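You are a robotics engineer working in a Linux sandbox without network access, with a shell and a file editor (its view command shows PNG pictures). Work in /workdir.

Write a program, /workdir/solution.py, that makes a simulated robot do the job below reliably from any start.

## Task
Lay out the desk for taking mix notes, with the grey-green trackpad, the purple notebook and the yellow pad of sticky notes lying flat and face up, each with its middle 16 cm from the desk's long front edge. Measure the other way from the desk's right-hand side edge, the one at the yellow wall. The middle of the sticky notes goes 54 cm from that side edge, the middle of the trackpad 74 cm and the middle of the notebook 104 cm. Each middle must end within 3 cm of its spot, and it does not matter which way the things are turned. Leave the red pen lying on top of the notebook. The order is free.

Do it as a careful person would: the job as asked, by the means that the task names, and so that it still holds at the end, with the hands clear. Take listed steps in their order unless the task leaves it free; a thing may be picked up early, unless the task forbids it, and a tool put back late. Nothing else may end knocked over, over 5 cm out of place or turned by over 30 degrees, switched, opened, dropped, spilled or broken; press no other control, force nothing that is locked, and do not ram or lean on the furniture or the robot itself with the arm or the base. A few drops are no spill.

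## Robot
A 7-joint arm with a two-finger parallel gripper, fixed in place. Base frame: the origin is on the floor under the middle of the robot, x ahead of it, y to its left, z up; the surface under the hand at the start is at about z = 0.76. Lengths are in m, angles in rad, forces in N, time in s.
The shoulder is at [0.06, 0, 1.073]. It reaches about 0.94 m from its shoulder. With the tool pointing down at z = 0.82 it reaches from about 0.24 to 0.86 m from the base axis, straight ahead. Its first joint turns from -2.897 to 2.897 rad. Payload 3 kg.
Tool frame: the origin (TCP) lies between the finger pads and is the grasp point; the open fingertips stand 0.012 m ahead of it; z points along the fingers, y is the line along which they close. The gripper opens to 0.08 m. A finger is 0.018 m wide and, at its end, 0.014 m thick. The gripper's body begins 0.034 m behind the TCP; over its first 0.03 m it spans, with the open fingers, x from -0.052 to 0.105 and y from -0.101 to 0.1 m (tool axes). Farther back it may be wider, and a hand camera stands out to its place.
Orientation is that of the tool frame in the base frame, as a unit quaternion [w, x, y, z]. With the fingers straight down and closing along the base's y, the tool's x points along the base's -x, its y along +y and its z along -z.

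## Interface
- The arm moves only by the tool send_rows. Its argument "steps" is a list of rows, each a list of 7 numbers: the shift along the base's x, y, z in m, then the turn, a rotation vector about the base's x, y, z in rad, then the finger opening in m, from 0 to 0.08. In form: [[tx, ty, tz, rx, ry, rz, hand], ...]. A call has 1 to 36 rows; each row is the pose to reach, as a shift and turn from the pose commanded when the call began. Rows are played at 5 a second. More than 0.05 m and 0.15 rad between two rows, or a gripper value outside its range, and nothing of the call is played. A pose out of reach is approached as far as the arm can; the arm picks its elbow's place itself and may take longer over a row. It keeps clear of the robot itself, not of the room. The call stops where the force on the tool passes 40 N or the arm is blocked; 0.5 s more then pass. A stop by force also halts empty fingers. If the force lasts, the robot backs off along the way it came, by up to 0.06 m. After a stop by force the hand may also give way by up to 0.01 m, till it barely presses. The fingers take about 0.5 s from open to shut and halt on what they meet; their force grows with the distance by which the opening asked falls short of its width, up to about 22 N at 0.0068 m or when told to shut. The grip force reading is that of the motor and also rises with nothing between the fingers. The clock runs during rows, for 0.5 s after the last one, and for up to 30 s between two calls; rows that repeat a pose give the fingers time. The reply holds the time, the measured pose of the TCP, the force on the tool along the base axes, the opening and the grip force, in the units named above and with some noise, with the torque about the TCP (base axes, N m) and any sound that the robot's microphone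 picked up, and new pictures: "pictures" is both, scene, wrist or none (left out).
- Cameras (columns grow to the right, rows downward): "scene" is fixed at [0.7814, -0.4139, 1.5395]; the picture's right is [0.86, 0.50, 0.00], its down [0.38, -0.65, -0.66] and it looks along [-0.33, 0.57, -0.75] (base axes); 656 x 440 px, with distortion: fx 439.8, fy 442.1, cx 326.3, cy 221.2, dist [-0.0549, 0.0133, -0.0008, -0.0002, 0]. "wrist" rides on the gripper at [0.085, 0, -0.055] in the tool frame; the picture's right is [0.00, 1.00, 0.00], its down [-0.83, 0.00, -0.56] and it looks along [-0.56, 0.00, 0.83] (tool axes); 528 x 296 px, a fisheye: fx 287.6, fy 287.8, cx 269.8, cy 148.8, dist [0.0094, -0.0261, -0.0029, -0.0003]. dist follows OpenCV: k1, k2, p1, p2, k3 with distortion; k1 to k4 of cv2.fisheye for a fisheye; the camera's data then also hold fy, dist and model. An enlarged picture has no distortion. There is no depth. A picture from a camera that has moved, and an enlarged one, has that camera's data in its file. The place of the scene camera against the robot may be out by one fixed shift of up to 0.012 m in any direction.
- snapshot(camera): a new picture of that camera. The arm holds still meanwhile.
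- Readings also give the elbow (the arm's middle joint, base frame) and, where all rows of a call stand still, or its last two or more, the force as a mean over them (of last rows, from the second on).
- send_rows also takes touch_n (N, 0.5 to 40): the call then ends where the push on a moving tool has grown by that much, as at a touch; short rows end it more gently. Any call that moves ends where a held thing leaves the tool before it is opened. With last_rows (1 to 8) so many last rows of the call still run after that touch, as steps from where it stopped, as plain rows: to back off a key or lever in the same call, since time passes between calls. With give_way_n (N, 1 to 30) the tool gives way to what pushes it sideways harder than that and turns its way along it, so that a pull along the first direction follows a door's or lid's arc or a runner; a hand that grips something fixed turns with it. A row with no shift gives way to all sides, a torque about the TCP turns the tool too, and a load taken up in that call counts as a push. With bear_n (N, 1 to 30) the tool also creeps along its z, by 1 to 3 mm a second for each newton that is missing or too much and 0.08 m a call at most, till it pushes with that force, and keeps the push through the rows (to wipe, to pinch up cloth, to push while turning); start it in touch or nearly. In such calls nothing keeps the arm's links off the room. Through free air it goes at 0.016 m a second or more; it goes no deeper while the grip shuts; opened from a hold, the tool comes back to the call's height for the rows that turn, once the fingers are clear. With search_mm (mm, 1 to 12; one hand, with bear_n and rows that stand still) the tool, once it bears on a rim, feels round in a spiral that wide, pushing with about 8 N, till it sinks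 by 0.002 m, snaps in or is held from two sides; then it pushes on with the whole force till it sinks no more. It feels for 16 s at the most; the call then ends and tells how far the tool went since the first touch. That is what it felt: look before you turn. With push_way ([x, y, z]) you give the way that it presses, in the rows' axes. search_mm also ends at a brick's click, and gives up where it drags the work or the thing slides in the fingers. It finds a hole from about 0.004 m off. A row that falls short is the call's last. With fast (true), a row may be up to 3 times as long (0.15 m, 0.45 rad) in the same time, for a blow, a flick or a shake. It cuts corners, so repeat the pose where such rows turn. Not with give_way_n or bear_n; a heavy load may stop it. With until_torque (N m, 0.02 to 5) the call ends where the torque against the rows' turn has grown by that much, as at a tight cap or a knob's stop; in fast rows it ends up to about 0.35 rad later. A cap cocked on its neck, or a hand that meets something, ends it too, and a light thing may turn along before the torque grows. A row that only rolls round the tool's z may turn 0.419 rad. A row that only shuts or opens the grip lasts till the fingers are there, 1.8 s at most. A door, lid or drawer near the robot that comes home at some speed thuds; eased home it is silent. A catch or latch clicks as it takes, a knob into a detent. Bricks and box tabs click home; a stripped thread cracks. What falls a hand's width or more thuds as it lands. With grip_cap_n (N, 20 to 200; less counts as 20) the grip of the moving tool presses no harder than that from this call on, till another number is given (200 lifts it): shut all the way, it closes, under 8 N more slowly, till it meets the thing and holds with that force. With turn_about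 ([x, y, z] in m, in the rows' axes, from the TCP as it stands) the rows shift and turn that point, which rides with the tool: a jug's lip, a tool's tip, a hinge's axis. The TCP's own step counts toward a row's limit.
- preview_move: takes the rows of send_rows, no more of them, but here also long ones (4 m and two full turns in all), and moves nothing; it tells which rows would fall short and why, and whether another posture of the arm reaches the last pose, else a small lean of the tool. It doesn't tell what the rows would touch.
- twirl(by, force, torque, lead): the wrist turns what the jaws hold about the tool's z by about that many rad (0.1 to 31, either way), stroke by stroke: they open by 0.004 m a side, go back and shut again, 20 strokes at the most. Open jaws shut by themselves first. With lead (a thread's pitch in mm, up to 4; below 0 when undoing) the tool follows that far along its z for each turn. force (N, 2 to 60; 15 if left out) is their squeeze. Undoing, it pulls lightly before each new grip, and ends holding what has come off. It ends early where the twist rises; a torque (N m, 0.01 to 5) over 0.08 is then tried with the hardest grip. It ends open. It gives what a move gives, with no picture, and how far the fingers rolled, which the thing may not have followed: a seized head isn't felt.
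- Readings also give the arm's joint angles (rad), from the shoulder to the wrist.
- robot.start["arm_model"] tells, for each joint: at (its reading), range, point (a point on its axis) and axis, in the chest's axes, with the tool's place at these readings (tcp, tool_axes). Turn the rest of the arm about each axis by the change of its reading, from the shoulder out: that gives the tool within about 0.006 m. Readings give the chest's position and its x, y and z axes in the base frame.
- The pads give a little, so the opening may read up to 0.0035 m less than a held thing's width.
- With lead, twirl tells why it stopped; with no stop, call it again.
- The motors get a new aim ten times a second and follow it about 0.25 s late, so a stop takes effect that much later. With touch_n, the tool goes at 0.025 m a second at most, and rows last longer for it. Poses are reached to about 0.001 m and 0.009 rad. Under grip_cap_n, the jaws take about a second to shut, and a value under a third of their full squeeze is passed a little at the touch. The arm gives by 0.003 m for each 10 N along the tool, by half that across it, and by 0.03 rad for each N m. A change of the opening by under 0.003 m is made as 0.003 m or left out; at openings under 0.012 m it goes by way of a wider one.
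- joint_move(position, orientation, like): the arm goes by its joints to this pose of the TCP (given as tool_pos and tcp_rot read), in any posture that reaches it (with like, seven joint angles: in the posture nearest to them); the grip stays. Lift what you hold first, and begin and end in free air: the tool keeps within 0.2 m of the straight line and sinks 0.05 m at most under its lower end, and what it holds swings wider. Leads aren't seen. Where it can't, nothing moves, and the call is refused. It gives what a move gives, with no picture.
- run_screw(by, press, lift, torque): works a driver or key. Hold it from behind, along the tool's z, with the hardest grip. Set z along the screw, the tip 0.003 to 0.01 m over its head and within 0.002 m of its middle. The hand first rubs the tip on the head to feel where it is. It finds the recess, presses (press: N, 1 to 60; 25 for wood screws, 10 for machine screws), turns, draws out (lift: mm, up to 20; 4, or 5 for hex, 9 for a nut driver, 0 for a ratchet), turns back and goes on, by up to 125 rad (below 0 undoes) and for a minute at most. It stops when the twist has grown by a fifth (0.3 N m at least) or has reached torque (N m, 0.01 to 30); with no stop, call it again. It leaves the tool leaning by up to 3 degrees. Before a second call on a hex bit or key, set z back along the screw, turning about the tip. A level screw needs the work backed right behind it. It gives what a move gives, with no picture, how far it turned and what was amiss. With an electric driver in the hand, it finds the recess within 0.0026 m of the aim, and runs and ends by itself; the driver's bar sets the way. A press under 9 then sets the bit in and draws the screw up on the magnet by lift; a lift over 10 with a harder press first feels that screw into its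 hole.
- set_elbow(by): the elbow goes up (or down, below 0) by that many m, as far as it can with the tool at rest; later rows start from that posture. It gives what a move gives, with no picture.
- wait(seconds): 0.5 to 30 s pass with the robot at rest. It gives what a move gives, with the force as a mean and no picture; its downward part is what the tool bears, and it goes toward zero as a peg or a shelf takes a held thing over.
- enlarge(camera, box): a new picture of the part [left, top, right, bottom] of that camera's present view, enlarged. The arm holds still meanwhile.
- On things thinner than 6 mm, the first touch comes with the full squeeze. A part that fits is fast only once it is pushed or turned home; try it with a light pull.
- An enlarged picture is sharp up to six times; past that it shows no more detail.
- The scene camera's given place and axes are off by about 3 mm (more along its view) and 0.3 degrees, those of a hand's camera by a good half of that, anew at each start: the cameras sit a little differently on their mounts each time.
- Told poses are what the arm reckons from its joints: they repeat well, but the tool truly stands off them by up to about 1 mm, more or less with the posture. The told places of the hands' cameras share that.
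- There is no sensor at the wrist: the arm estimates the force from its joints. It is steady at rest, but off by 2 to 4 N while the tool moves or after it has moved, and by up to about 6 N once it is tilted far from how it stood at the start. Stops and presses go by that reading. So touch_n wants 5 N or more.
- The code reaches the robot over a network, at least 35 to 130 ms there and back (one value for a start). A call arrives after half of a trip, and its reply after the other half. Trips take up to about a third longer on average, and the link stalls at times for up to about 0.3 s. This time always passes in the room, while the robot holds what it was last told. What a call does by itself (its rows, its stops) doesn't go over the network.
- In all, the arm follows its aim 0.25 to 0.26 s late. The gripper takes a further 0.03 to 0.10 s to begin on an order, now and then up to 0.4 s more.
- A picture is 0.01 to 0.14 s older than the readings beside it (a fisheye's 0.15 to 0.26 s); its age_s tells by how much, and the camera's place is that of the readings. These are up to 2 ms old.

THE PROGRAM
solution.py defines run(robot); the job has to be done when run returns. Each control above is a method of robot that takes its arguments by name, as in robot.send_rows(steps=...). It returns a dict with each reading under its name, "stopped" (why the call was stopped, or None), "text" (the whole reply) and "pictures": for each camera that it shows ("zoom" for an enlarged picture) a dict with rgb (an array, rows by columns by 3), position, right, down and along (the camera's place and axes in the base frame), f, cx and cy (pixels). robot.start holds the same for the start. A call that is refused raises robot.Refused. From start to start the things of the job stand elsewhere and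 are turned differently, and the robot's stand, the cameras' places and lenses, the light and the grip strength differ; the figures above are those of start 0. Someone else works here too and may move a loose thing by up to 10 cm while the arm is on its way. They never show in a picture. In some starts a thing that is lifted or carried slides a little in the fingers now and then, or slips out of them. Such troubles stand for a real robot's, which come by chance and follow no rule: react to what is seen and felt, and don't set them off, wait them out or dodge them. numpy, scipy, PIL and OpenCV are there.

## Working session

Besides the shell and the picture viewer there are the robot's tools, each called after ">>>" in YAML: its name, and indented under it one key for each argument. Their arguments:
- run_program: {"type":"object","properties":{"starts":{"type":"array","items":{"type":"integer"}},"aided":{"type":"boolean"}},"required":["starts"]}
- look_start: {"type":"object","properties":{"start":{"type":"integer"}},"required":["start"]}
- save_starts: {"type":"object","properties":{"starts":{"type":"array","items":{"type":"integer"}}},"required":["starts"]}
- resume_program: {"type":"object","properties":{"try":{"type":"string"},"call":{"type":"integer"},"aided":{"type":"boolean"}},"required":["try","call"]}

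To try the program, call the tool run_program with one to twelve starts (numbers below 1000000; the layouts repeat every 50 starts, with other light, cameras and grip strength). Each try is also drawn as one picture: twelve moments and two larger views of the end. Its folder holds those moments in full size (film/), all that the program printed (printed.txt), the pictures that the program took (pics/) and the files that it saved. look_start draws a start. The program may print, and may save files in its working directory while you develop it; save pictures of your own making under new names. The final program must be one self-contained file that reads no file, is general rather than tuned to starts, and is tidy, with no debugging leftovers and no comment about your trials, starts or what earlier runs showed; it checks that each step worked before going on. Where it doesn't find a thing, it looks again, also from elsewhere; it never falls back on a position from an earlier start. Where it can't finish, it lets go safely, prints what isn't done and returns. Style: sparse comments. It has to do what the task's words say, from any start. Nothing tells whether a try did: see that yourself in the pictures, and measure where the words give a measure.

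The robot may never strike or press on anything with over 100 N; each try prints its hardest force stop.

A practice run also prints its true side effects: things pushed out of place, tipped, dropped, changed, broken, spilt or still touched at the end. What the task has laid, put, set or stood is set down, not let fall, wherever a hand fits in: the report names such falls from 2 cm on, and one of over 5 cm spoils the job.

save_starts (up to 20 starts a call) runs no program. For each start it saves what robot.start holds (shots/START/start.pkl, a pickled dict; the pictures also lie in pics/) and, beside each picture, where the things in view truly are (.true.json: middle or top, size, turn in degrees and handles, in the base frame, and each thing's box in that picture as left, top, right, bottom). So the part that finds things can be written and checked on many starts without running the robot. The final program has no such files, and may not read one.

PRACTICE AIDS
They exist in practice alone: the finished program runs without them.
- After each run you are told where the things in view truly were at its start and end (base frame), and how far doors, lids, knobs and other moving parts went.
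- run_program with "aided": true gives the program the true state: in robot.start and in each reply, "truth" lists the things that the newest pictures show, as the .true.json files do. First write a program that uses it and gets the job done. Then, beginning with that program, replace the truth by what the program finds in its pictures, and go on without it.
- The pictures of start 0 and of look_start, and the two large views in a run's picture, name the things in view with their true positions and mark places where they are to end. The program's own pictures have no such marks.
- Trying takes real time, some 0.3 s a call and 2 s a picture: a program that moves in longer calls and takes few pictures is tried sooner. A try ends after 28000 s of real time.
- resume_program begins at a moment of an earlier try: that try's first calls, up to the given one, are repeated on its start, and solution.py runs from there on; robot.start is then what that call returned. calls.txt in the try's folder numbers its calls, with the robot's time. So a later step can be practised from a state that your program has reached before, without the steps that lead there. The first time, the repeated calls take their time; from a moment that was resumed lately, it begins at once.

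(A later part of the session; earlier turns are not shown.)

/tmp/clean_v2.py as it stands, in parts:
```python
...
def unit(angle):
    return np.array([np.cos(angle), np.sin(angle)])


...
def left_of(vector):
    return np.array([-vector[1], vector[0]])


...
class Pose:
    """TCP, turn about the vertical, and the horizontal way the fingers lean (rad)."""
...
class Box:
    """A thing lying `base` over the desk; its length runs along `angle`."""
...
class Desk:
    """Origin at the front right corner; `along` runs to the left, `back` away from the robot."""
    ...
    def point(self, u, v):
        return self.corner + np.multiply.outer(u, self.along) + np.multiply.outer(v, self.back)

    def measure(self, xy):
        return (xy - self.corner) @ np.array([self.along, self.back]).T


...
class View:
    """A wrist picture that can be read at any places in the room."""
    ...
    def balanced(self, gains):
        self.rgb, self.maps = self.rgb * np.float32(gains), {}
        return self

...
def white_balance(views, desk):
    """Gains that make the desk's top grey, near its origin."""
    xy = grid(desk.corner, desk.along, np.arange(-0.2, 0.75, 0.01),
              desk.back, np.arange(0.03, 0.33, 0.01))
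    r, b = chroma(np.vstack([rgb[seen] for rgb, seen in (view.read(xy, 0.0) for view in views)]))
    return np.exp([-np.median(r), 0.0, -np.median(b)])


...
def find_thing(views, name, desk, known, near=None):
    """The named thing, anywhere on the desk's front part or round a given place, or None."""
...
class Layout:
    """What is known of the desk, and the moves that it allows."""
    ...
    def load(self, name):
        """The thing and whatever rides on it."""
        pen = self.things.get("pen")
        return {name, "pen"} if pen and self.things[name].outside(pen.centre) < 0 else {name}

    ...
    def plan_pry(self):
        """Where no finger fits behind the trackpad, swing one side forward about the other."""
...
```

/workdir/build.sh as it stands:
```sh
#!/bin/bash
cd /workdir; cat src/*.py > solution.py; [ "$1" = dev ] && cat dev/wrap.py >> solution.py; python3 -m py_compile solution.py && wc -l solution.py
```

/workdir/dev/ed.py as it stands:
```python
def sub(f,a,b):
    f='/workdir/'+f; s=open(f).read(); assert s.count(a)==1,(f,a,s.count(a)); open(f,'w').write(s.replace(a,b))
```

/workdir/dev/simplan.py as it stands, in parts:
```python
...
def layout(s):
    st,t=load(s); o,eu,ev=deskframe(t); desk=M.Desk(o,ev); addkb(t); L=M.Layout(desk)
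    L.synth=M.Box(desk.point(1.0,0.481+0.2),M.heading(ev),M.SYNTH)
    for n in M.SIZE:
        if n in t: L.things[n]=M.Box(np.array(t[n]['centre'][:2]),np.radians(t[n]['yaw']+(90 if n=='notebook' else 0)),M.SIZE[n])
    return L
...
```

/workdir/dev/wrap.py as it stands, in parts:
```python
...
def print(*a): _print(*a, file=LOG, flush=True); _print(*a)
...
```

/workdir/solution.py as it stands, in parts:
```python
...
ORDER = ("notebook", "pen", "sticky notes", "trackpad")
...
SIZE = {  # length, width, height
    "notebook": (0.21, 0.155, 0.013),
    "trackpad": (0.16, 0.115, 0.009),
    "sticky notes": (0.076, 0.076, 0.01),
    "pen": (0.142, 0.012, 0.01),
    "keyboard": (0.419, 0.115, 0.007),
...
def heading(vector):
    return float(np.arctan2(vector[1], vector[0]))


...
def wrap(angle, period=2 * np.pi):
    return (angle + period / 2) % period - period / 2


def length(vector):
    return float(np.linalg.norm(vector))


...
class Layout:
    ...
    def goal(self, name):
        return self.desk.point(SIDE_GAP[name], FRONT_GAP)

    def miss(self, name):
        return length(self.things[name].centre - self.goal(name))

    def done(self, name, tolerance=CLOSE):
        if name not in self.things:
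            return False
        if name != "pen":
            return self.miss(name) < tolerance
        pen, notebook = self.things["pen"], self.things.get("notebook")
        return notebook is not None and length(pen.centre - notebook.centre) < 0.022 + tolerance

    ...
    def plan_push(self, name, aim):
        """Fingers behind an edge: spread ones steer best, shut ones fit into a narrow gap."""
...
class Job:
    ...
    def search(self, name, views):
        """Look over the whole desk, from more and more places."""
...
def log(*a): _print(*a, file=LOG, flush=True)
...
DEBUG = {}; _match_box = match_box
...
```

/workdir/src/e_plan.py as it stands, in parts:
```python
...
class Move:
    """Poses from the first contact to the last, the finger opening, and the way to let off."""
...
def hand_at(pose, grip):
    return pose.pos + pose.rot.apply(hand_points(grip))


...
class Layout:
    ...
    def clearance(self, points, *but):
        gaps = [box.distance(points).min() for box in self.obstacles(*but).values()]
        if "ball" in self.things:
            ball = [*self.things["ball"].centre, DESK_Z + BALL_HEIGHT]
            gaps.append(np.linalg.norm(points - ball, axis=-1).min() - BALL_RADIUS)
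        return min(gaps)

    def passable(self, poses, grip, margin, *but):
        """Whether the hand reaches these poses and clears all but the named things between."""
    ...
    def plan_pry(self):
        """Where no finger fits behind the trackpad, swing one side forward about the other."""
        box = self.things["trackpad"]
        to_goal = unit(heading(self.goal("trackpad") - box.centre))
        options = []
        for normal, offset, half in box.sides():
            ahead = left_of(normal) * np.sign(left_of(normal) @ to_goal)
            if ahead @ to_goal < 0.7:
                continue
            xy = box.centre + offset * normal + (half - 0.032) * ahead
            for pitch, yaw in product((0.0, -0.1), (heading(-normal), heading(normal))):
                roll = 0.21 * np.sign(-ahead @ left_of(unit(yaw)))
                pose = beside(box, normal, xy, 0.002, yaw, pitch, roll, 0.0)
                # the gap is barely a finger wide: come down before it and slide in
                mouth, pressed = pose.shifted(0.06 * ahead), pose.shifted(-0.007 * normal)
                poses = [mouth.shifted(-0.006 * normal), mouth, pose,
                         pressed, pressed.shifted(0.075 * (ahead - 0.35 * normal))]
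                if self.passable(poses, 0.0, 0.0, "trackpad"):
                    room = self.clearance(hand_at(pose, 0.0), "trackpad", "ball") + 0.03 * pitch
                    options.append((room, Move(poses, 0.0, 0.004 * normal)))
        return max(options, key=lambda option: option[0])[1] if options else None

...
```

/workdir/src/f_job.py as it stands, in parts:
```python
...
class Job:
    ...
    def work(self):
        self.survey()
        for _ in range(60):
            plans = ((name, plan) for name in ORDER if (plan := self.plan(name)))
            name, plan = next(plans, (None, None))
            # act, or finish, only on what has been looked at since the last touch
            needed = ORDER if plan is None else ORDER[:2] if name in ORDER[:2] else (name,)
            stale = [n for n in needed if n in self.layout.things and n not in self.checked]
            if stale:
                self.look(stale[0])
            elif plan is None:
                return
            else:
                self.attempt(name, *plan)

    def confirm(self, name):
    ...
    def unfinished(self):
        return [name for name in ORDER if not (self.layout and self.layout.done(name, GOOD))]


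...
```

```bash
cd /workdir/dev && cat > ballerr.py <<'E'
import sys,glob,pickle,importlib.util,re
import numpy as np
spec=importlib.util.spec_from_file_location('S','/tmp/clean_v2.py'); S=importlib.util.module_from_spec(spec); sys.modules['S']=S; spec.loader.exec_module(S)
rows=[]
for f in sorted(glob.glob('/workdir/runs/02[0-9]*/data.pkl')+glob.glob('/workdir/runs/0[34]1*/data.pkl')):
    V=pickle.load(open(f,'rb'))['views']; T=V[-1]['truth']
    if 'desk front' not in T: continue
    t=T['desk front']; eu=-S.unit(np.radians(t['yaw'])); ev=-S.left_of(eu); desk=S.Desk(np.array(t['top'][:2])-0.99*eu-0.16*ev,ev)
    mk=lambda v:S.View(v['pic'],S.Pose(v['pos'],v['yaw'],v['lean']),v['grip'])
    sv=[v for v in V if v['tag']=='survey']; tv=[v for v in V if v['tag']=='trackpad'][:1]
    if not tv or 'trackball ball' not in tv[0]['truth']: continue
    g=S.white_balance([mk(v) for v in sv[:3]],S.Desk(desk.point(0.6,0),ev)); tr=tv[0]['truth']
    def err(vs,name,tn):
        c=np.array(tr[tn]['centre'][:2]); b=S.find_thing([mk(v).balanced(g) for v in vs],name,desk,{},c)
        return np.nan if b is None else 1000*(b.centre-c)@eu
    rows.append((err(sv,'ball','trackball ball'),err(tv,'ball','trackball ball'),err(tv,'trackpad','trackpad'),1000*abs(desk.measure(np.array(tr['trackpad']['centre'][:2]))[1]-0.427)<6))
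r=np.array(rows,float); r=r[r[:,3]>0]; print(len(r))
for n,x in (('survey ball - close trackpad',r[:,0]-r[:,2]),('same view',r[:,1]-r[:,2])): print(n,np.isnan(x).sum(),np.nanmean(x).round(2),np.nanstd(x).round(2),np.nanmin(x).round(1),np.nanmax(x).round(1))
d,th,sy=pickle.load(open('/tmp/rp/layout.pkl','rb')); L=S.Layout(S.Desk(**d)); L.things={k:S.Box(**b) for k,b in th.items()}; L.synth=S.Box(**sy)
c=L.things['ball'].centre.copy()
for s in range(-5,2):
    L.things['ball'].centre=c+0.001*s*L.desk.along; print(s,round(1000*(L.things['trackpad'].centre-L.things['ball'].centre)@L.desk.along,1),L.plan_pry() is not None)
E
python ballerr.py
```

```text
23
survey ball - close trackpad 0 1.59 1.62 -1.8 4.1
same view 0 1.81 1.17 -0.3 4.2
-5 156.4 True
-4 155.4 True
-3 154.4 True
-2 153.4 False
-1 152.4 False
0 151.4 False
1 150.4 False
```

```bash
cd /workdir/dev && python - <<'E'
from ed import sub
sub('src/e_plan.py','''                if self.passable(poses, 0.0, 0.0, "trackpad"):
                    room = self.clearance(hand_at(pose, 0.0), "trackpad", "ball") + 0.03 * pitch
                    options.append((room, Move(poses, 0.0, 0.004 * normal)))
''','''                if self.passable(poses, 0.0, 0.0, "trackpad", "ball"):
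                    room = self.clearance(hand_at(pose, 0.0), "trackpad", "ball") + 0.03 * pitch
                    # the trackball's housing is placed by its shiny ball, and so only roughly
                    options += [((margin, room), Move(poses, 0.0, 0.004 * normal))
                                for margin in (0.0, -0.002, -0.004, -0.006)
                                if self.passable(poses, 0.0, margin, "trackpad")]
''')
sub('src/f_job.py','''            needed = ORDER if plan is None else ORDER[:2] if name in ORDER[:2] else (name,)
''','''            if plan is None:
                needed = SIZE if self.unfinished() else ORDER
            else:
                needed = ORDER[:2] if name in ORDER[:2] else (name,)
''')
E
cd .. && ./build.sh && cd dev && cat > pryshift.py <<'E'
import sys,pickle,importlib.util
import numpy as np
spec=importlib.util.spec_from_file_location('S','/workdir/solution.py'); S=importlib.util.module_from_spec(spec); sys.modules['S']=S; spec.loader.exec_module(S)
d,th,sy=pickle.load(open('/tmp/rp/layout.pkl','rb')); L=S.Layout(S.Desk(**d)); L.things={k:S.Box(**b) for k,b in th.items()}; L.synth=S.Box(**sy)
def desc(m):
    if m is None: return '-'
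    p=m.poses[2]; return '%.2f/%.2f'%(S.wrap(p.yaw-S.heading(L.desk.back)),S.length(p.lean))
c=L.things['ball'].centre.copy()
for dv in (-8,-4,0,4,8):
    o=[]
    for s in range(-10,7,2):
        L.things['ball'].centre=c+0.001*s*L.desk.along+0.001*dv*L.desk.back; o.append(desc(L.plan_pry()))
    print(dv,o)
L.things['ball'].centre=c-0.006*L.desk.along; s0=L.synth.centre.copy()
print('synth',[(s,desc(L.plan_pry())) for s in range(-20,5,4) if not setattr(L.synth,'centre',s0+0.001*s*L.desk.back)])
E
python pryshift.py
```

```text
1090 solution.py
-8 ['1.58/0.21', '1.58/0.21', '1.58/0.21', '1.58/0.21', '1.58/0.21', '1.58/0.21', '1.58/0.21', '-', '-']
-4 ['1.58/0.21', '1.58/0.21', '1.58/0.21', '1.58/0.21', '1.58/0.21', '1.58/0.21', '1.58/0.21', '-', '-']
0 ['1.58/0.21', '1.58/0.21', '1.58/0.21', '1.58/0.21', '1.58/0.21', '1.58/0.21', '1.58/0.21', '-', '-']
4 ['1.58/0.21', '1.58/0.21', '1.58/0.21', '1.58/0.21', '1.58/0.21', '1.58/0.21', '1.58/0.21', '-', '-']
8 ['1.58/0.21', '1.58/0.21', '1.58/0.21', '1.58/0.21', '1.58/0.21', '1.58/0.21', '1.58/0.21', '-', '-']
synth [(-20, '1.58/0.21'), (-16, '1.58/0.21'), (-12, '1.58/0.21'), (-8, '1.58/0.21'), (-4, '1.58/0.21'), (0, '1.58/0.21'), (4, '1.58/0.21')]
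```

```bash
cd /workdir/dev && nproc && cat > noiseplan.py <<'E'
import sys,glob,re,importlib.util,os
os.environ['OMP_NUM_THREADS']='1'; os.environ['OPENBLAS_NUM_THREADS']='1'
import numpy as np
from multiprocessing import Pool
from collections import Counter
spec=importlib.util.spec_from_file_location('S','/workdir/solution.py'); S=importlib.util.module_from_spec(spec); sys.modules['S']=S; spec.loader.exec_module(S)
num=lambda s:np.array([float(x) for x in s.split()])
states=[]
for f in sorted(glob.glob('/workdir/runs/02[5-9]*/log.txt')+glob.glob('/workdir/runs/0[34]*/log.txt')):
    th={}; pr=0; k=0
    for l in open(f):
        if m:=re.match(r'\s+spot (.*?) v\d+ \[(.*?)\] (\S+)',l): th[m[1]]=(num(m[2]),float(m[3]))
        elif m:=re.match(r'desk \[(.*?)\] \[(.*?)\].*synth (\S+)',l): desk=(num(m[1]),num(m[2]),float(m[3]))
        elif m:=re.match(r'(pry|push) trackpad',l):
            states.append((f.split('/')[-2],m[1]+re.search(r' g(\S+)',l)[1],pr,desk,dict(th))); pr+=m[1]=='pry'
def one(a):
    i,(run,kind,pr,desk,th)=a; rng=np.random.default_rng(i); out=[]
    for n in range(8):
        d=S.Desk(desk[0],desk[1]/np.linalg.norm(desk[1])); L=S.Layout(d)
        L.synth=S.Box(d.point(1.0,desk[2]+0.2+rng.normal()*0.003),S.heading(d.back),S.SYNTH)
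        for k,(uv,an) in th.items():
            sd=0.002 if k=='trackpad' else 0.003
            L.things[k]=S.Box(d.point(*(uv+rng.normal(size=2)*sd)),S.heading(d.along)+np.radians(an+rng.normal()*(1.5 if k=='trackpad' else 0.5)),S.SIZE[k])
        if L.done('trackpad'): out.append('done'); continue
        out.append('push' if L.plan_push('trackpad',L.goal('trackpad')) else 'pry' if L.miss('trackpad')>0.15 and L.plan_pry() else 'NONE')
    return run,kind,min(pr,1),th['trackpad'],out
with Pool() as p: R=p.map(one,list(enumerate(states)),1)
C={}
for run,kind,pr,t,out in R: C.setdefault((kind,pr),Counter()).update(out)
for k,v in sorted(C.items()): print(k,dict(v))
for r in [r for r in R if 'NONE' in r[4]][:12]: print(r[:4],r[4].count('NONE'))
E
timeout 560 python noiseplan.py
```

```text
2
('pry0.0', 0) {'pry': 176}
('pry0.0', 1) {'pry': 16}
('push0.0', 1) {'push': 171, 'pry': 5}
('push0.06', 0) {'push': 264}
('push0.06', 1) {'push': 560}
```

```bash
cd /workdir && ./build.sh && awk 'length>100' solution.py | wc -l && grep -c "DEBUG\|truth\|open(\|pickle" solution.py; md5sum solution.py; cp solution.py /tmp/clean_v3.py; cd dev && python - <<'E'
import sys,pickle,importlib.util
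spec=importlib.util.spec_from_file_location('S','/workdir/solution.py'); S=importlib.util.module_from_spec(spec); sys.modules['S']=S; spec.loader.exec_module(S)
d,th,sy=pickle.load(open('/tmp/rp/layout.pkl','rb')); L=S.Layout(S.Desk(**d)); L.things={k:S.Box(**b) for k,b in th.items()}; L.synth=S.Box(**sy)
print('pry planned for the failed state:', L.plan_pry() is not None)
E
```

```text
1090 solution.py
0
0
5e14f3fff360fbad0fca98661e5d06ff  solution.py
pry planned for the failed state: True
```

>>> run_program:
  starts: [12358,23401,34512,45617,56723,67836,78941,89005,90149,10230]

```text
start 12358: the program ran to its end; ended at 257 s after 154 calls; force stops 0; side effects: none; picture: runs/042_start12358/film.png
truly, at the start (base frame, m): trackpad middle [0.688, 0.427, 0.765], turned -45.0 degrees; desk front top [0.318, 0.417, 0.76], turned -45.0 degrees; notebook middle [0.164, 0.75, 0.766], turned -45.0 degrees; pen middle [0.342, 0.441, 0.765], turned 105.0 degrees; sticky notes middle [0.706, 0.137, 0.765], turned 123.0 degrees; keypad enter key middle [0.584, 0.46, 0.767], slid to -0.0 (shut 0.0, open 0.001); keypad full-stop key middle [0.571, 0.473, 0.767], slid to -0.0 (shut 0.0, open 0.001); keypad zero key middle [0.551, 0.492, 0.767], slid to -0.0 (shut 0.0, open 0.001); keypad tab key middle [0.596, 0.473, 0.767], slid to -0.0 (shut 0.0, open 0.001); right arrow key middle [0.528, 0.514, 0.767], slid to -0.0 (shut 0.0, open 0.001); keypad three key middle [0.583, 0.486, 0.767], slid to -0.0 (shut 0.0, open 0.001); keypad two key middle [0.57, 0.499, 0.767], slid to -0.0 (shut 0.0, open 0.001); down arrow key middle [0.515, 0.527, 0.767], slid to -0.0 (shut 0.0, open 0.001); keypad one key middle [0.557, 0.511, 0.767], slid to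 -0.0 (shut 0.0, open 0.001); left arrow key middle [0.502, 0.54, 0.767], slid to -0.0 (shut 0.0, open 0.001); keypad equals key middle [0.609, 0.486, 0.768], slid to -0.0 (shut 0.0, open 0.001)
truly, at the end (base frame, m): trackpad middle [0.493, 0.242, 0.765], turned -65.0 degrees; desk front top [0.318, 0.417, 0.76], turned -45.0 degrees; notebook middle [0.28, 0.456, 0.766], turned -45.0 degrees; pen middle [0.281, 0.452, 0.778], turned 45.0 degrees; sticky notes middle [0.632, 0.103, 0.765], turned 123.0 degrees; menu click button middle [0.77, 0.235, 0.776], slid to -0.0 (shut 0.0, open 0.001); main click button middle [0.724, 0.276, 0.776], slid to -0.0 (shut 0.0, open 0.001); trackpad click plate middle [0.491, 0.241, 0.768], slid to -0.0 (shut 0.0, open 0.001); trackball ball middle [0.776, 0.289, 0.795], turned -45.0 degrees; trackball middle [0.775, 0.283, 0.776], turned -43.0 degrees; cassette middle [0.849, -0.056, 0.766], turned -57.0 degrees; cassette middle [0.757, -0.134, 0.766], turned -38.0 degrees; backup drive middle [0.972, 0.018, 0.765], turned -37.0 degrees; treble b key middle [0.797, 0.465, 0.817], turned to -0.0 degrees (shut 0.0, open 3.0); highest c key middle [0.818, 0.457, 0.817], turned to -0.0 degrees (shut 0.0, open 3.0); keypad enter key middle [0.561, 0.475, 0.767], slid to -0.0 (shut 0.0, open 0.001)
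truly, parts that move: keypad enter key slides from 0 (shut) to 1 (open) mm: -0 at the start, -0 to -0 on the way, -0 at the end; keypad full-stop key slides from 0 (shut) to 1 (open) mm: -0 at the start, -0 to -0 on the way, -0 at the end; keypad zero key slides from 0 (shut) to 1 (open) mm: -0 at the start, -0 to -0 on the way, -0 at the end; keypad tab key slides from 0 (shut) to 1 (open) mm: -0 at the start, -0 to -0 on the way, -0 at the end; right arrow key slides from 0 (shut) to 1 (open) mm: -0 at the start, -0 to -0 on the way, -0 at the end; keypad three key slides from 0 (shut) to 1 (open) mm: -0 at the start, -0 to -0 on the way, -0 at the end; keypad two key slides from 0 (shut) to 1 (open) mm: -0 at the start, -0 to -0 on the way, -0 at the end; down arrow key slides from 0 (shut) to 1 (open) mm: -0 at the start, -0 to -0 on the way, -0 at the end
Notebook: someone may have moved the notebook.
The desk is laid out.

start 23401: the program ran to its end; ended at 313 s after 177 calls; force stops 0; side effects: none; picture: runs/042_start23401/film.png
truly, at the start (base frame, m): trackpad middle [0.788, 0.115, 0.765], turned -90.0 degrees; desk front top [0.52, 0.37, 0.76], turned -90.0 degrees; notebook middle [0.596, 0.434, 0.766], turned -90.0 degrees; pen middle [0.518, 0.021, 0.765], turned 95.0 degrees; sticky notes middle [0.597, -0.059, 0.765], turned 117.0 degrees; keypad enter key middle [0.738, 0.212, 0.767], slid to -0.0 (shut 0.0, open 0.001); keypad full-stop key middle [0.738, 0.231, 0.767], slid to -0.0 (shut 0.0, open 0.001); keypad zero key middle [0.738, 0.258, 0.767], slid to -0.0 (shut 0.0, open 0.001); right arrow key middle [0.737, 0.29, 0.767], slid to -0.0 (shut 0.0, open 0.001); keypad tab key middle [0.756, 0.213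, 0.767], slid to -0.0 (shut 0.0, open 0.001); keypad three key middle [0.756, 0.231, 0.767], slid to -0.0 (shut 0.0, open 0.001); keypad two key middle [0.756, 0.249, 0.767], slid to -0.0 (shut 0.0, open 0.001); down arrow key middle [0.737, 0.308, 0.767], slid to -0.0 (shut 0.0, open 0.001); keypad one key middle [0.756, 0.267, 0.767], slid to -0.0 (shut 0.0, open 0.001); left arrow key middle [0.737, 0.326, 0.767], slid to -0.0 (shut 0.0, open 0.001); keypad equals key middle [0.775, 0.213, 0.768], slid to -0.0 (shut 0.0, open 0.001)
truly, at the end (base frame, m): trackpad middle [0.521, 0.118, 0.765], turned -109.0 degrees; desk front top [0.52, 0.37, 0.76], turned -90.0 degrees; notebook middle [0.516, 0.421, 0.766], turned -90.0 degrees; pen middle [0.52, 0.42, 0.779], turned 180.0 degrees; sticky notes middle [0.519, -0.082, 0.765], turned 117.0 degrees; menu click button middle [0.71, -0.079, 0.776], slid to -0.0 (shut 0.0, open 0.001); main click button middle [0.707, -0.017, 0.776], slid to -0.0 (shut 0.0, open 0.001); trackpad click plate middle [0.519, 0.118, 0.768], slid to -0.0 (shut 0.0, open 0.001); trackball ball middle [0.753, -0.045, 0.795], turned -90.0 degrees; trackball middle [0.748, -0.048, 0.776], turned -88.0 degrees; cassette middle [0.56, -0.34, 0.766], turned -102.0 degrees; cassette middle [0.44, -0.33, 0.766], turned -83.0 degrees; backup drive middle [0.7, -0.375, 0.765], turned -82.0 degrees; treble b key middle [0.893, 0.065, 0.817], turned to -0.0 degrees (shut 0.0, open 3.0); highest c key middle [0.902, 0.044, 0.817], turned to -0.0 degrees (shut 0.0, open 3.0); treble a key middle [0.892, 0.089, 0.817], turned to -0.0 degrees (shut 0.0, open 3.0)
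truly, parts that move: keypad enter key slides from 0 (shut) to 1 (open) mm: -0 at the start, -0 to -0 on the way, -0 at the end; keypad full-stop key slides from 0 (shut) to 1 (open) mm: -0 at the start, -0 to -0 on the way, -0 at the end; keypad zero key slides from 0 (shut) to 1 (open) mm: -0 at the start, -0 to -0 on the way, -0 at the end; right arrow key slides from 0 (shut) to 1 (open) mm: -0 at the start, -0 to -0 on the way, -0 at the end; keypad tab key slides from 0 (shut) to 1 (open) mm: -0 at the start, -0 to -0 on the way, -0 at the end; keypad three key slides from 0 (shut) to 1 (open) mm: -0 at the start, -0 to -0 on the way, -0 at the end; keypad two key slides from 0 (shut) to 1 (open) mm: -0 at the start, -0 to -0 on the way, -0 at the end; down arrow key slides from 0 (shut) to 1 (open) mm: -0 at the start, -0 to -0 on the way, -0 at the end
Pen: someone may have moved the pen.
Pen: it did not arrive in the fingers.
Pen: it did not arrive in the fingers.
The desk is laid out.

start 34512: the program ran to its end; ended at 287 s after 176 calls; force stops 0; side effects: none; picture: runs/042_start34512/film.png
truly, at the start (base frame, m): trackpad middle [0.639, -0.405, 0.765], turned -135.0 degrees; desk front top [0.629, -0.035, 0.76], turned -135.0 degrees; notebook middle [0.687, -0.074, 0.766], turned -135.0 degrees; pen middle [0.626, -0.169, 0.765], turned -37.0 degrees; sticky notes middle [0.339, -0.452, 0.765], turned -135.0 degrees; keypad zero key middle [0.704, -0.268, 0.767], slid to -0.0 (shut 0.0, open 0.001); right arrow key middle [0.726, -0.245, 0.767], slid to -0.0 (shut 0.0, open 0.001); down arrow key middle [0.739, -0.232, 0.767], slid to -0.0 (shut 0.0, open 0.001); keypad full-stop key middle [0.685, -0.288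, 0.767], slid to -0.0 (shut 0.0, open 0.001); left arrow key middle [0.752, -0.219, 0.767], slid to -0.0 (shut 0.0, open 0.001); keypad enter key middle [0.672, -0.301, 0.767], slid to -0.0 (shut 0.0, open 0.001); second control key middle [0.771, -0.2, 0.767], slid to -0.0 (shut 0.0, open 0.001); menu key middle [0.788, -0.182, 0.767], slid to -0.0 (shut 0.0, open 0.001); keypad one key middle [0.723, -0.274, 0.767], slid to -0.0 (shut 0.0, open 0.001); keypad two key middle [0.711, -0.287, 0.767], slid to -0.0 (shut 0.0, open 0.001); up arrow key middle [0.752, -0.245, 0.767], slid to -0.0 (shut 0.0, open 0.001)
truly, at the end (base frame, m): trackpad middle [0.46, -0.211, 0.765], turned -155.0 degrees; desk front top [0.629, -0.035, 0.76], turned -135.0 degrees; notebook middle [0.673, 0.007, 0.766], turned -135.0 degrees; pen middle [0.67, 0.007, 0.779], turned -45.0 degrees; sticky notes middle [0.318, -0.348, 0.765], turned -135.0 degrees; menu click button middle [0.446, -0.487, 0.776], slid to -0.0 (shut 0.0, open 0.001); main click button middle [0.487, -0.441, 0.776], slid to -0.0 (shut 0.0, open 0.001); trackpad click plate middle [0.459, -0.209, 0.768], slid to -0.0 (shut 0.0, open 0.001); trackball ball middle [0.501, -0.493, 0.795], turned -135.0 degrees; trackball middle [0.495, -0.492, 0.776], turned -132.0 degrees; cassette middle [0.156, -0.566, 0.766], turned -147.0 degrees; cassette middle [0.078, -0.474, 0.766], turned -128.0 degrees; backup drive middle [0.23, -0.689, 0.765], turned -127.0 degrees; treble b key middle [0.677, -0.514, 0.817], turned to -0.0 degrees (shut 0.0, open 3.0); highest c key middle [0.669, -0.536, 0.817], turned to -0.0 degrees (shut 0.0, open 3.0); treble a key middle [0.694, -0.497, 0.817], turned to -0.0 degrees (shut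 0.0, open 3.0)
truly, parts that move: keypad zero key slides from 0 (shut) to 1 (open) mm: -0 at the start, -0 to -0 on the way, -0 at the end; right arrow key slides from 0 (shut) to 1 (open) mm: -0 at the start, -0 to -0 on the way, -0 at the end; down arrow key slides from 0 (shut) to 1 (open) mm: -0 at the start, -0 to -0 on the way, -0 at the end; keypad full-stop key slides from 0 (shut) to 1 (open) mm: -0 at the start, -0 to -0 on the way, -0 at the end; left arrow key slides from 0 (shut) to 1 (open) mm: -0 at the start, -0 to -0 on the way, -0 at the end; keypad enter key slides from 0 (shut) to 1 (open) mm: -0 at the start, -0 to -0 on the way, -0 at the end; second control key slides from 0 (shut) to 1 (open) mm: -0 at the start, -0 to -0 on the way, -0 at the end; menu key slides from 0 (shut) to 1 (open) mm: -0 at the start, -0 to -0 on the way, -0 at the end
Notebook: someone may have moved the pen.
Trackpad: someone may have moved the trackpad.
Trackpad: someone may have moved the sticky notes.
The desk is laid out.

start 45617: the program ran to its end; ended at 253 s after 145 calls; force stops 0; side effects: none; picture: runs/042_start45617/film.png
truly, at the start (base frame, m): trackpad middle [0.838, 0.115, 0.765], turned -90.0 degrees; desk front top [0.57, 0.37, 0.76], turned -90.0 degrees; notebook middle [0.569, 0.509, 0.766], turned -90.0 degrees; pen middle [0.548, 0.168, 0.765], turned -72.0 degrees; sticky notes middle [0.643, -0.094, 0.765], turned -47.0 degrees; keypad full-stop key middle [0.788, 0.231, 0.767], slid to -0.0 (shut 0.0, open 0.001); keypad zero key middle [0.788, 0.258, 0.767], slid to -0.0 (shut 0.0, open 0.001); keypad enter key middle [0.788, 0.212, 0.767], slid to -0.0 (shut 0.0, open 0.001); right arrow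 key middle [0.787, 0.29, 0.767], slid to -0.0 (shut 0.0, open 0.001); down arrow key middle [0.787, 0.308, 0.767], slid to -0.0 (shut 0.0, open 0.001); left arrow key middle [0.787, 0.326, 0.767], slid to -0.0 (shut 0.0, open 0.001)
truly, at the end (base frame, m): trackpad middle [0.57, 0.126, 0.765], turned -111.0 degrees; desk front top [0.57, 0.37, 0.76], turned -90.0 degrees; notebook middle [0.57, 0.427, 0.766], turned -90.0 degrees; pen middle [0.568, 0.422, 0.778], turned 0.0 degrees; sticky notes middle [0.569, -0.071, 0.765], turned -47.0 degrees; menu click button middle [0.76, -0.079, 0.776], slid to -0.0 (shut 0.0, open 0.001); main click button middle [0.757, -0.017, 0.776], slid to -0.0 (shut 0.0, open 0.001); trackpad click plate middle [0.568, 0.127, 0.768], slid to -0.0 (shut 0.0, open 0.001); trackball ball middle [0.803, -0.045, 0.795], turned -90.0 degrees; trackball middle [0.798, -0.048, 0.776], turned -88.0 degrees; cassette middle [0.49, -0.33, 0.766], turned -83.0 degrees; cassette middle [0.61, -0.34, 0.766], turned -102.0 degrees; backup drive middle [0.75, -0.375, 0.765], turned -82.0 degrees; treble b key middle [0.943, 0.065, 0.817], turned to -0.0 degrees (shut 0.0, open 3.0); highest c key middle [0.952, 0.044, 0.817], turned to -0.0 degrees (shut 0.0, open 3.0); keypad enter key middle [0.783, 0.241, 0.767], slid to -0.0 (shut 0.0, open 0.001)
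truly, parts that move: keypad full-stop key slides from 0 (shut) to 1 (open) mm: -0 at the start, -0 to -0 on the way, -0 at the end; keypad zero key slides from 0 (shut) to 1 (open) mm: -0 at the start, -0 to -0 on the way, -0 at the end; keypad enter key slides from 0 (shut) to 1 (open) mm: -0 at the start, -0 to -0 on the way, -0 at the end; right arrow key slides from 0 (shut) to 1 (open) mm: -0 at the start, -0 to -0 on the way, -0 at the end; down arrow key slides from 0 (shut) to 1 (open) mm: -0 at the start, -0 to -0 on the way, -0 at the end; left arrow key slides from 0 (shut) to 1 (open) mm: -0 at the start, -0 to -0 on the way, -0 at the end; tape rewind key slides from 0 (shut) to 3 (open) mm: -0 at the start, -0 to -0 on the way, -0 at the end; cassette lid turns from 0 (shut) to 100 (open) degrees: 0.3 at the start, 0.3 to 0.3 on the way, 0.3 at the end
Pen: someone may have moved the pen.
The desk is laid out.

start 56723: the program ran to its end; ended at 254 s after 137 calls; force stops 0; side effects: none; picture: runs/042_start56723/film.png
truly, at the start (base frame, m): trackpad middle [0.738, 0.165, 0.765], turned -90.0 degrees; desk front top [0.47, 0.42, 0.76], turned -90.0 degrees; notebook middle [0.545, 0.765, 0.766], turned -90.0 degrees; pen middle [0.584, 0.262, 0.765], turned 24.0 degrees; sticky notes middle [0.549, -0.054, 0.765], turned 41.0 degrees; keypad full-stop key middle [0.688, 0.281, 0.767], slid to -0.0 (shut 0.0, open 0.001); keypad zero key middle [0.688, 0.308, 0.767], slid to -0.0 (shut 0.0, open 0.001); keypad enter key middle [0.688, 0.262, 0.767], slid to -0.0 (shut 0.0, open 0.001); right arrow key middle [0.687, 0.34, 0.767], slid to -0.0 (shut 0.0, open 0.001); down arrow key middle [0.687, 0.358, 0.767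], slid to -0.0 (shut 0.0, open 0.001); left arrow key middle [0.687, 0.376, 0.767], slid to -0.0 (shut 0.0, open 0.001); keypad two key middle [0.706, 0.299, 0.767], slid to -0.0 (shut 0.0, open 0.001); keypad three key middle [0.706, 0.281, 0.767], slid to -0.0 (shut 0.0, open 0.001); keypad one key middle [0.706, 0.317, 0.767], slid to -0.0 (shut 0.0, open 0.001); keypad tab key middle [0.706, 0.263, 0.767], slid to -0.0 (shut 0.0, open 0.001); second control key middle [0.686, 0.403, 0.767], slid to -0.0 (shut 0.0, open 0.001)
truly, at the end (base frame, m): trackpad middle [0.47, 0.172, 0.765], turned -110.0 degrees; desk front top [0.47, 0.42, 0.76], turned -90.0 degrees; notebook middle [0.47, 0.477, 0.766], turned -90.0 degrees; pen middle [0.47, 0.471, 0.778], turned 0.0 degrees; sticky notes middle [0.469, -0.027, 0.765], turned 41.0 degrees; menu click button middle [0.66, -0.029, 0.776], slid to -0.0 (shut 0.0, open 0.001); main click button middle [0.657, 0.033, 0.776], slid to -0.0 (shut 0.0, open 0.001); trackpad click plate middle [0.468, 0.173, 0.768], slid to -0.0 (shut 0.0, open 0.001); trackball ball middle [0.703, 0.005, 0.795], turned -90.0 degrees; trackball middle [0.698, 0.002, 0.776], turned -88.0 degrees; cassette middle [0.39, -0.28, 0.766], turned -83.0 degrees; cassette middle [0.51, -0.29, 0.766], turned -102.0 degrees; backup drive middle [0.65, -0.325, 0.765], turned -82.0 degrees; treble b key middle [0.843, 0.115, 0.817], turned to -0.0 degrees (shut 0.0, open 3.0); highest c key middle [0.852, 0.094, 0.817], turned to -0.0 degrees (shut 0.0, open 3.0); keypad enter key middle [0.684, 0.288, 0.767], slid to -0.0 (shut 0.0, open 0.001)
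truly, parts that move: keypad full-stop key slides from 0 (shut) to 1 (open) mm: -0 at the start, -0 to -0 on the way, -0 at the end; keypad zero key slides from 0 (shut) to 1 (open) mm: -0 at the start, -0 to -0 on the way, -0 at the end; keypad enter key slides from 0 (shut) to 1 (open) mm: -0 at the start, -0 to -0 on the way, -0 at the end; right arrow key slides from 0 (shut) to 1 (open) mm: -0 at the start, -0 to -0 on the way, -0 at the end; down arrow key slides from 0 (shut) to 1 (open) mm: -0 at the start, -0 to -0 on the way, -0 at the end; left arrow key slides from 0 (shut) to 1 (open) mm: -0 at the start, -0 to -0 on the way, -0 at the end; keypad two key slides from 0 (shut) to 1 (open) mm: -0 at the start, -0 to -0 on the way, -0 at the end; keypad three key slides from 0 (shut) to 1 (open) mm: -0 at the start, -0 to -0 on the way, -0 at the end
The desk is laid out.

start 67836: the program ran to its end; ended at 243 s after 133 calls; force stops 0; side effects: none; picture: runs/042_start67836/film.png
truly, at the start (base frame, m): trackpad middle [0.603, -0.511, 0.765], turned -135.0 degrees; desk front top [0.594, -0.141, 0.76], turned -135.0 degrees; notebook middle [0.815, 0.009, 0.766], turned -135.0 degrees; pen middle [0.496, -0.142, 0.765], turned -69.0 degrees; sticky notes middle [0.32, -0.542, 0.765], turned -134.0 degrees; right arrow key middle [0.691, -0.352, 0.767], slid to -0.0 (shut 0.0, open 0.001); keypad zero key middle [0.669, -0.374, 0.767], slid to -0.0 (shut 0.0, open 0.001); left arrow key middle [0.716, -0.326, 0.767], slid to -0.0 (shut 0.0, open 0.001); keypad full-stop key middle [0.65, -0.394, 0.767], slid to -0.0 (shut 0.0, open 0.001); keypad enter key middle [0.637, -0.407, 0.767], slid to -0.0 (shut 0.0,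 open 0.001); second control key middle [0.735, -0.306, 0.767], slid to -0.0 (shut 0.0, open 0.001); menu key middle [0.753, -0.288, 0.767], slid to -0.0 (shut 0.0, open 0.001); keypad one key middle [0.688, -0.381, 0.767], slid to -0.0 (shut 0.0, open 0.001); up arrow key middle [0.717, -0.351, 0.767], slid to -0.0 (shut 0.0, open 0.001); keypad two key middle [0.675, -0.394, 0.767], slid to -0.0 (shut 0.0, open 0.001); keypad three key middle [0.663, -0.407, 0.767], slid to -0.0 (shut 0.0, open 0.001)
truly, at the end (base frame, m): trackpad middle [0.418, -0.317, 0.765], turned -155.0 degrees; desk front top [0.594, -0.141, 0.76], turned -135.0 degrees; notebook middle [0.638, -0.097, 0.766], turned -135.0 degrees; pen middle [0.636, -0.099, 0.778], turned -45.0 degrees; sticky notes middle [0.278, -0.455, 0.765], turned -133.0 degrees; menu click button middle [0.411, -0.593, 0.776], slid to -0.0 (shut 0.0, open 0.001); main click button middle [0.452, -0.547, 0.776], slid to -0.0 (shut 0.0, open 0.001); trackpad click plate middle [0.417, -0.315, 0.768], slid to -0.0 (shut 0.0, open 0.001); trackball ball middle [0.465, -0.599, 0.795], turned -135.0 degrees; trackball middle [0.46, -0.598, 0.776], turned -133.0 degrees; cassette middle [0.042, -0.58, 0.766], turned -128.0 degrees; cassette middle [0.12, -0.672, 0.766], turned -147.0 degrees; backup drive middle [0.194, -0.795, 0.765], turned -127.0 degrees; treble b key middle [0.642, -0.621, 0.817], turned to -0.0 degrees (shut 0.0, open 3.0); highest c key middle [0.633, -0.642, 0.817], turned to -0.0 degrees (shut 0.0, open 3.0); keypad enter key middle [0.652, -0.384, 0.767], slid to -0.0 (shut 0.0, open 0.001)
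truly, parts that move: right arrow key slides from 0 (shut) to 1 (open) mm: -0 at the start, -0 to -0 on the way, -0 at the end; keypad zero key slides from 0 (shut) to 1 (open) mm: -0 at the start, -0 to -0 on the way, -0 at the end; left arrow key slides from 0 (shut) to 1 (open) mm: -0 at the start, -0 to -0 on the way, -0 at the end; keypad full-stop key slides from 0 (shut) to 1 (open) mm: -0 at the start, -0 to -0 on the way, -0 at the end; keypad enter key slides from 0 (shut) to 1 (open) mm: -0 at the start, -0 to -0 on the way, -0 at the end; second control key slides from 0 (shut) to 1 (open) mm: -0 at the start, -0 to -0 on the way, -0 at the end; menu key slides from 0 (shut) to 1 (open) mm: -0 at the start, -0 to -0 on the way, -0 at the end; keypad one key slides from 0 (shut) to 1 (open) mm: -0 at the start, -0 to -0 on the way, -0 at the end
The desk is laid out.

start 78941: the program ran to its end; ended at 252 s after 147 calls; force stops 0; side effects: none; picture: runs/042_start78941/film.png
truly, at the start (base frame, m): trackpad middle [0.738, 0.115, 0.765], turned -90.0 degrees; desk front top [0.47, 0.37, 0.76], turned -90.0 degrees; notebook middle [0.459, 0.545, 0.766], turned -90.0 degrees; pen middle [0.401, 0.359, 0.765], turned 0.0 degrees; sticky notes middle [0.56, -0.13, 0.765], turned -90.0 degrees
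truly, at the end (base frame, m): trackpad middle [0.469, 0.124, 0.765], turned -109.0 degrees; desk front top [0.47, 0.37, 0.76], turned -90.0 degrees; notebook middle [0.471, 0.426, 0.766], turned -90.0 degrees; pen middle [0.47, 0.421, 0.778], turned 0.0 degrees; sticky notes middle [0.468, -0.074, 0.765], turned -90.0 degrees; menu click button middle [0.66, -0.079, 0.776], slid to -0.0 (shut 0.0, open 0.001); main click button middle [0.657, -0.017, 0.776], slid to -0.0 (shut 0.0, open 0.001); trackpad click plate middle [0.467, 0.125, 0.768], slid to -0.0 (shut 0.0, open 0.001); trackball ball middle [0.703, -0.045, 0.795], turned -90.0 degrees; trackball middle [0.698, -0.048, 0.776], turned -88.0 degrees; cassette middle [0.39, -0.33, 0.766], turned -83.0 degrees; cassette middle [0.51, -0.34, 0.766], turned -102.0 degrees; backup drive middle [0.65, -0.375, 0.765], turned -82.0 degrees; treble b key middle [0.843, 0.065, 0.817], turned to -0.0 degrees (shut 0.0, open 3.0); highest c key middle [0.852, 0.044, 0.817], turned to -0.0 degrees (shut 0.0, open 3.0); keypad enter key middle [0.682, 0.241, 0.767], slid to -0.0 (shut 0.0, open 0.001)
truly, parts that move: cassette lid turns from 0 (shut) to 100 (open) degrees: 0.3 at the start, 0.3 to 0.3 on the way, 0.3 at the end; tape rewind key slides from 0 (shut) to 3 (open) mm: -0 at the start, -0 to -0 on the way, -0 at the end; menu click button slides from 0 (shut) to 1 (open) mm: -0 at the start, -0 to -0 on the way, -0 at the end; copy button slides from 0 (shut) to 2 (open) mm: -0 at the start, -0 to -0 on the way, -0 at the end; treble d key turns from 0 (shut) to 3 (open) degrees: -0 at the start, -0 to -0 on the way, -0 at the end; treble c key turns from 0 (shut) to 3 (open) degrees: -0 at the start,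 -0 to -0 on the way, -0 at the end; treble e key turns from 0 (shut) to 3 (open) degrees: -0 at the start, -0 to -0 on the way, -0 at the end; alto b key turns from 0 (shut) to 3 (open) degrees: -0 at the start, -0 to -0 on the way, -0 at the end
The desk is laid out.

start 89005: the program ran to its end; ended at 240 s after 133 calls; force stops 0; side effects: none; picture: runs/042_start89005/film.png
truly, at the start (base frame, m): trackpad middle [0.788, 0.115, 0.765], turned -90.0 degrees; desk front top [0.52, 0.37, 0.76], turned -90.0 degrees; notebook middle [0.501, 0.674, 0.766], turned -90.0 degrees; pen middle [0.628, 0.152, 0.765], turned 169.0 degrees; sticky notes middle [0.6, -0.066, 0.765], turned 31.0 degrees
truly, at the end (base frame, m): trackpad middle [0.524, 0.122, 0.765], turned -112.0 degrees; desk front top [0.52, 0.37, 0.76], turned -90.0 degrees; notebook middle [0.522, 0.423, 0.766], turned -90.0 degrees; pen middle [0.525, 0.421, 0.778], turned 180.0 degrees; sticky notes middle [0.519, -0.079, 0.765], turned 31.0 degrees; menu click button middle [0.711, -0.08, 0.776], slid to -0.0 (shut 0.0, open 0.001); main click button middle [0.708, -0.018, 0.776], slid to -0.0 (shut 0.0, open 0.001); trackpad click plate middle [0.522, 0.123, 0.768], slid to -0.0 (shut 0.0, open 0.001); trackball ball middle [0.754, -0.046, 0.795], turned -90.0 degrees; trackball middle [0.749, -0.049, 0.776], turned -88.0 degrees; cassette middle [0.56, -0.34, 0.766], turned -102.0 degrees; cassette middle [0.44, -0.33, 0.766], turned -83.0 degrees; backup drive middle [0.7, -0.375, 0.765], turned -82.0 degrees; treble b key middle [0.893, 0.065, 0.817], turned to -0.0 degrees (shut 0.0, open 3.0); highest c key middle [0.902, 0.044, 0.817], turned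 to -0.0 degrees (shut 0.0, open 3.0); keypad enter key middle [0.734, 0.237, 0.767], slid to -0.0 (shut 0.0, open 0.001)
truly, parts that move: tape rewind key slides from 0 (shut) to 3 (open) mm: -0 at the start, -0 to -0 on the way, -0 at the end; cassette lid turns from 0 (shut) to 100 (open) degrees: 0.3 at the start, 0.3 to 0.3 on the way, 0.3 at the end; treble e key turns from 0 (shut) to 3 (open) degrees: -0 at the start, -0 to -0 on the way, -0 at the end; treble d key turns from 0 (shut) to 3 (open) degrees: -0 at the start, -0 to -0 on the way, -0 at the end; treble f key turns from 0 (shut) to 3 (open) degrees: -0 at the start, -0 to -0 on the way, -0 at the end; treble c key turns from 0 (shut) to 3 (open) degrees: -0 at the start, -0 to -0 on the way, -0 at the end; keypad enter key slides from 0 (shut) to 1 (open) mm: -0 at the start, -0 to -0 on the way, -0 at the end; keypad tab key slides from 0 (shut) to 1 (open) mm: -0 at the start, -0 to -0 on the way, -0 at the end
The desk is laid out.

start 90149: the program ran to its end; ended at 250 s after 147 calls; force stops 0; side effects: none; picture: runs/042_start90149/film.png
truly, at the start (base frame, m): trackpad middle [0.617, 0.497, 0.765], turned -45.0 degrees; desk front top [0.247, 0.488, 0.76], turned -45.0 degrees; notebook middle [0.109, 0.834, 0.766], turned -45.0 degrees; pen middle [0.283, 0.544, 0.765], turned -119.0 degrees; sticky notes middle [0.661, 0.185, 0.765], turned -124.0 degrees; left arrow key middle [0.431, 0.61, 0.767], slid to -0.0 (shut 0.0, open 0.001); down arrow key middle [0.444, 0.598, 0.767], slid to -0.0 (shut 0.0, open 0.001); second control key middle [0.412, 0.629, 0.767], slid to -0.0 (shut 0.0, open 0.001); right arrow key middle [0.457, 0.585,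 0.767], slid to -0.0 (shut 0.0, open 0.001); menu key middle [0.394, 0.647, 0.767], slid to -0.0 (shut 0.0, open 0.001); keypad zero key middle [0.48, 0.563, 0.767], slid to -0.0 (shut 0.0, open 0.001); second alt key middle [0.377, 0.663, 0.767], slid to -0.0 (shut 0.0, open 0.001); keypad full-stop key middle [0.5, 0.544, 0.767], slid to -0.0 (shut 0.0, open 0.001); keypad enter key middle [0.513, 0.531, 0.767], slid to -0.0 (shut 0.0, open 0.001); up arrow key middle [0.457, 0.611, 0.767], slid to -0.0 (shut 0.0, open 0.001)
truly, at the end (base frame, m): trackpad middle [0.426, 0.309, 0.765], turned -64.0 degrees; desk front top [0.247, 0.488, 0.76], turned -45.0 degrees; notebook middle [0.21, 0.523, 0.766], turned -45.0 degrees; pen middle [0.215, 0.522, 0.778], turned -134.0 degrees; sticky notes middle [0.565, 0.17, 0.765], turned -124.0 degrees; menu click button middle [0.699, 0.305, 0.776], slid to -0.0 (shut 0.0, open 0.001); main click button middle [0.653, 0.346, 0.776], slid to -0.0 (shut 0.0, open 0.001); trackpad click plate middle [0.424, 0.308, 0.768], slid to -0.0 (shut 0.0, open 0.001); trackball ball middle [0.705, 0.36, 0.795], turned -45.0 degrees; trackball middle [0.704, 0.354, 0.776], turned -43.0 degrees; cassette middle [0.686, -0.063, 0.766], turned -38.0 degrees; cassette middle [0.778, 0.014, 0.766], turned -57.0 degrees; backup drive middle [0.902, 0.089, 0.765], turned -37.0 degrees; treble b key middle [0.726, 0.536, 0.817], turned to -0.0 degrees (shut 0.0, open 3.0); highest c key middle [0.748, 0.527, 0.817], turned to -0.0 degrees (shut 0.0, open 3.0); keypad enter key middle [0.492, 0.545, 0.767], slid to -0.0 (shut 0.0, open 0.001)
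truly, parts that move: left arrow key slides from 0 (shut) to 1 (open) mm: -0 at the start, -0 to -0 on the way, -0 at the end; down arrow key slides from 0 (shut) to 1 (open) mm: -0 at the start, -0 to -0 on the way, -0 at the end; second control key slides from 0 (shut) to 1 (open) mm: -0 at the start, -0 to -0 on the way, -0 at the end; right arrow key slides from 0 (shut) to 1 (open) mm: -0 at the start, -0 to -0 on the way, -0 at the end; menu key slides from 0 (shut) to 1 (open) mm: -0 at the start, -0 to -0 on the way, -0 at the end; keypad zero key slides from 0 (shut) to 1 (open) mm: -0 at the start, -0 to -0 on the way, -0 at the end; second alt key slides from 0 (shut) to 1 (open) mm: -0 at the start, -0 to -0 on the way, -0 at the end; keypad full-stop key slides from 0 (shut) to 1 (open) mm: -0 at the start, -0 to -0 on the way, -0 at the end
The desk is laid out.

start 10230: the program ran to its end; ended at 257 s after 149 calls; force stops 0; side effects: none; picture: runs/042_start10230/film.png
truly, at the start (base frame, m): trackpad middle [0.738, 0.115, 0.765], turned -90.0 degrees; desk front top [0.47, 0.37, 0.76], turned -90.0 degrees; notebook middle [0.547, 0.571, 0.766], turned -90.0 degrees; pen middle [0.448, 0.417, 0.765], turned 40.0 degrees; sticky notes middle [0.56, -0.13, 0.765], turned -90.0 degrees; main click button middle [0.657, -0.017, 0.776], slid to -0.0 (shut 0.0, open 0.001); menu click button middle [0.66, -0.079, 0.776], slid to -0.0 (shut 0.0, open 0.001); trackball ball middle [0.703, -0.045, 0.795], turned -90.0 degrees; trackball middle [0.698, -0.048, 0.776], turned -88.0 degrees; trackpad click plate middle [0.736, 0.115, 0.768], slid to -0.0 (shut 0.0, open 0.001); cassette middle [0.51, -0.34, 0.766],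 turned -102.0 degrees; cassette middle [0.39, -0.33, 0.766], turned -83.0 degrees; keypad enter key middle [0.688, 0.212, 0.767], slid to -0.0 (shut 0.0, open 0.001); treble b key middle [0.843, 0.065, 0.817], turned to -0.0 degrees (shut 0.0, open 3.0); keypad tab key middle [0.706, 0.213, 0.767], slid to -0.0 (shut 0.0, open 0.001); highest c key middle [0.852, 0.044, 0.817], turned to -0.0 degrees (shut 0.0, open 3.0)
truly, at the end (base frame, m): trackpad middle [0.471, 0.123, 0.765], turned -109.0 degrees; desk front top [0.47, 0.37, 0.76], turned -90.0 degrees; notebook middle [0.469, 0.424, 0.766], turned -90.0 degrees; pen middle [0.467, 0.422, 0.779], turned 0.0 degrees; sticky notes middle [0.47, -0.075, 0.765], turned -90.0 degrees; menu click button middle [0.66, -0.079, 0.776], slid to -0.0 (shut 0.0, open 0.001); main click button middle [0.657, -0.017, 0.776], slid to -0.0 (shut 0.0, open 0.001); trackpad click plate middle [0.469, 0.123, 0.768], slid to -0.0 (shut 0.0, open 0.001); trackball ball middle [0.703, -0.045, 0.795], turned -90.0 degrees; trackball middle [0.698, -0.048, 0.776], turned -88.0 degrees; cassette middle [0.51, -0.34, 0.766], turned -102.0 degrees; cassette middle [0.39, -0.33, 0.766], turned -83.0 degrees; backup drive middle [0.65, -0.375, 0.765], turned -82.0 degrees; treble b key middle [0.843, 0.065, 0.817], turned to -0.0 degrees (shut 0.0, open 3.0); highest c key middle [0.852, 0.044, 0.817], turned to -0.0 degrees (shut 0.0, open 3.0); treble a key middle [0.842, 0.089, 0.817], turned to -0.0 degrees (shut 0.0, open 3.0)
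truly, parts that move: main click button slides from 0 (shut) to 1 (open) mm: -0 at the start, -0 to -0 on the way, -0 at the end; menu click button slides from 0 (shut) to 1 (open) mm: -0 at the start, -0 to -0 on the way, -0 at the end; trackpad click plate slides from 0 (shut) to 1 (open) mm: -0 at the start, -0 to -0 on the way, -0 at the end; keypad enter key slides from 0 (shut) to 1 (open) mm: -0 at the start, -0 to -0 on the way, -0 at the end; treble b key turns from 0 (shut) to 3 (open) degrees: -0 at the start, -0 to -0 on the way, -0 at the end; keypad tab key slides from 0 (shut) to 1 (open) mm: -0 at the start, -0 to -0 on the way, -0 at the end; highest c key turns from 0 (shut) to 3 (open) degrees: -0 at the start, -0 to -0 on the way, -0 at the end; cassette lid turns from 0 (shut) to 100 (open) degrees: 0.3 at the start, 0.3 to 0.3 on the way, 0.3 at the end
Pen: someone may have moved the pen.
Trackpad: someone may have moved the trackpad.
The desk is laid out.
```

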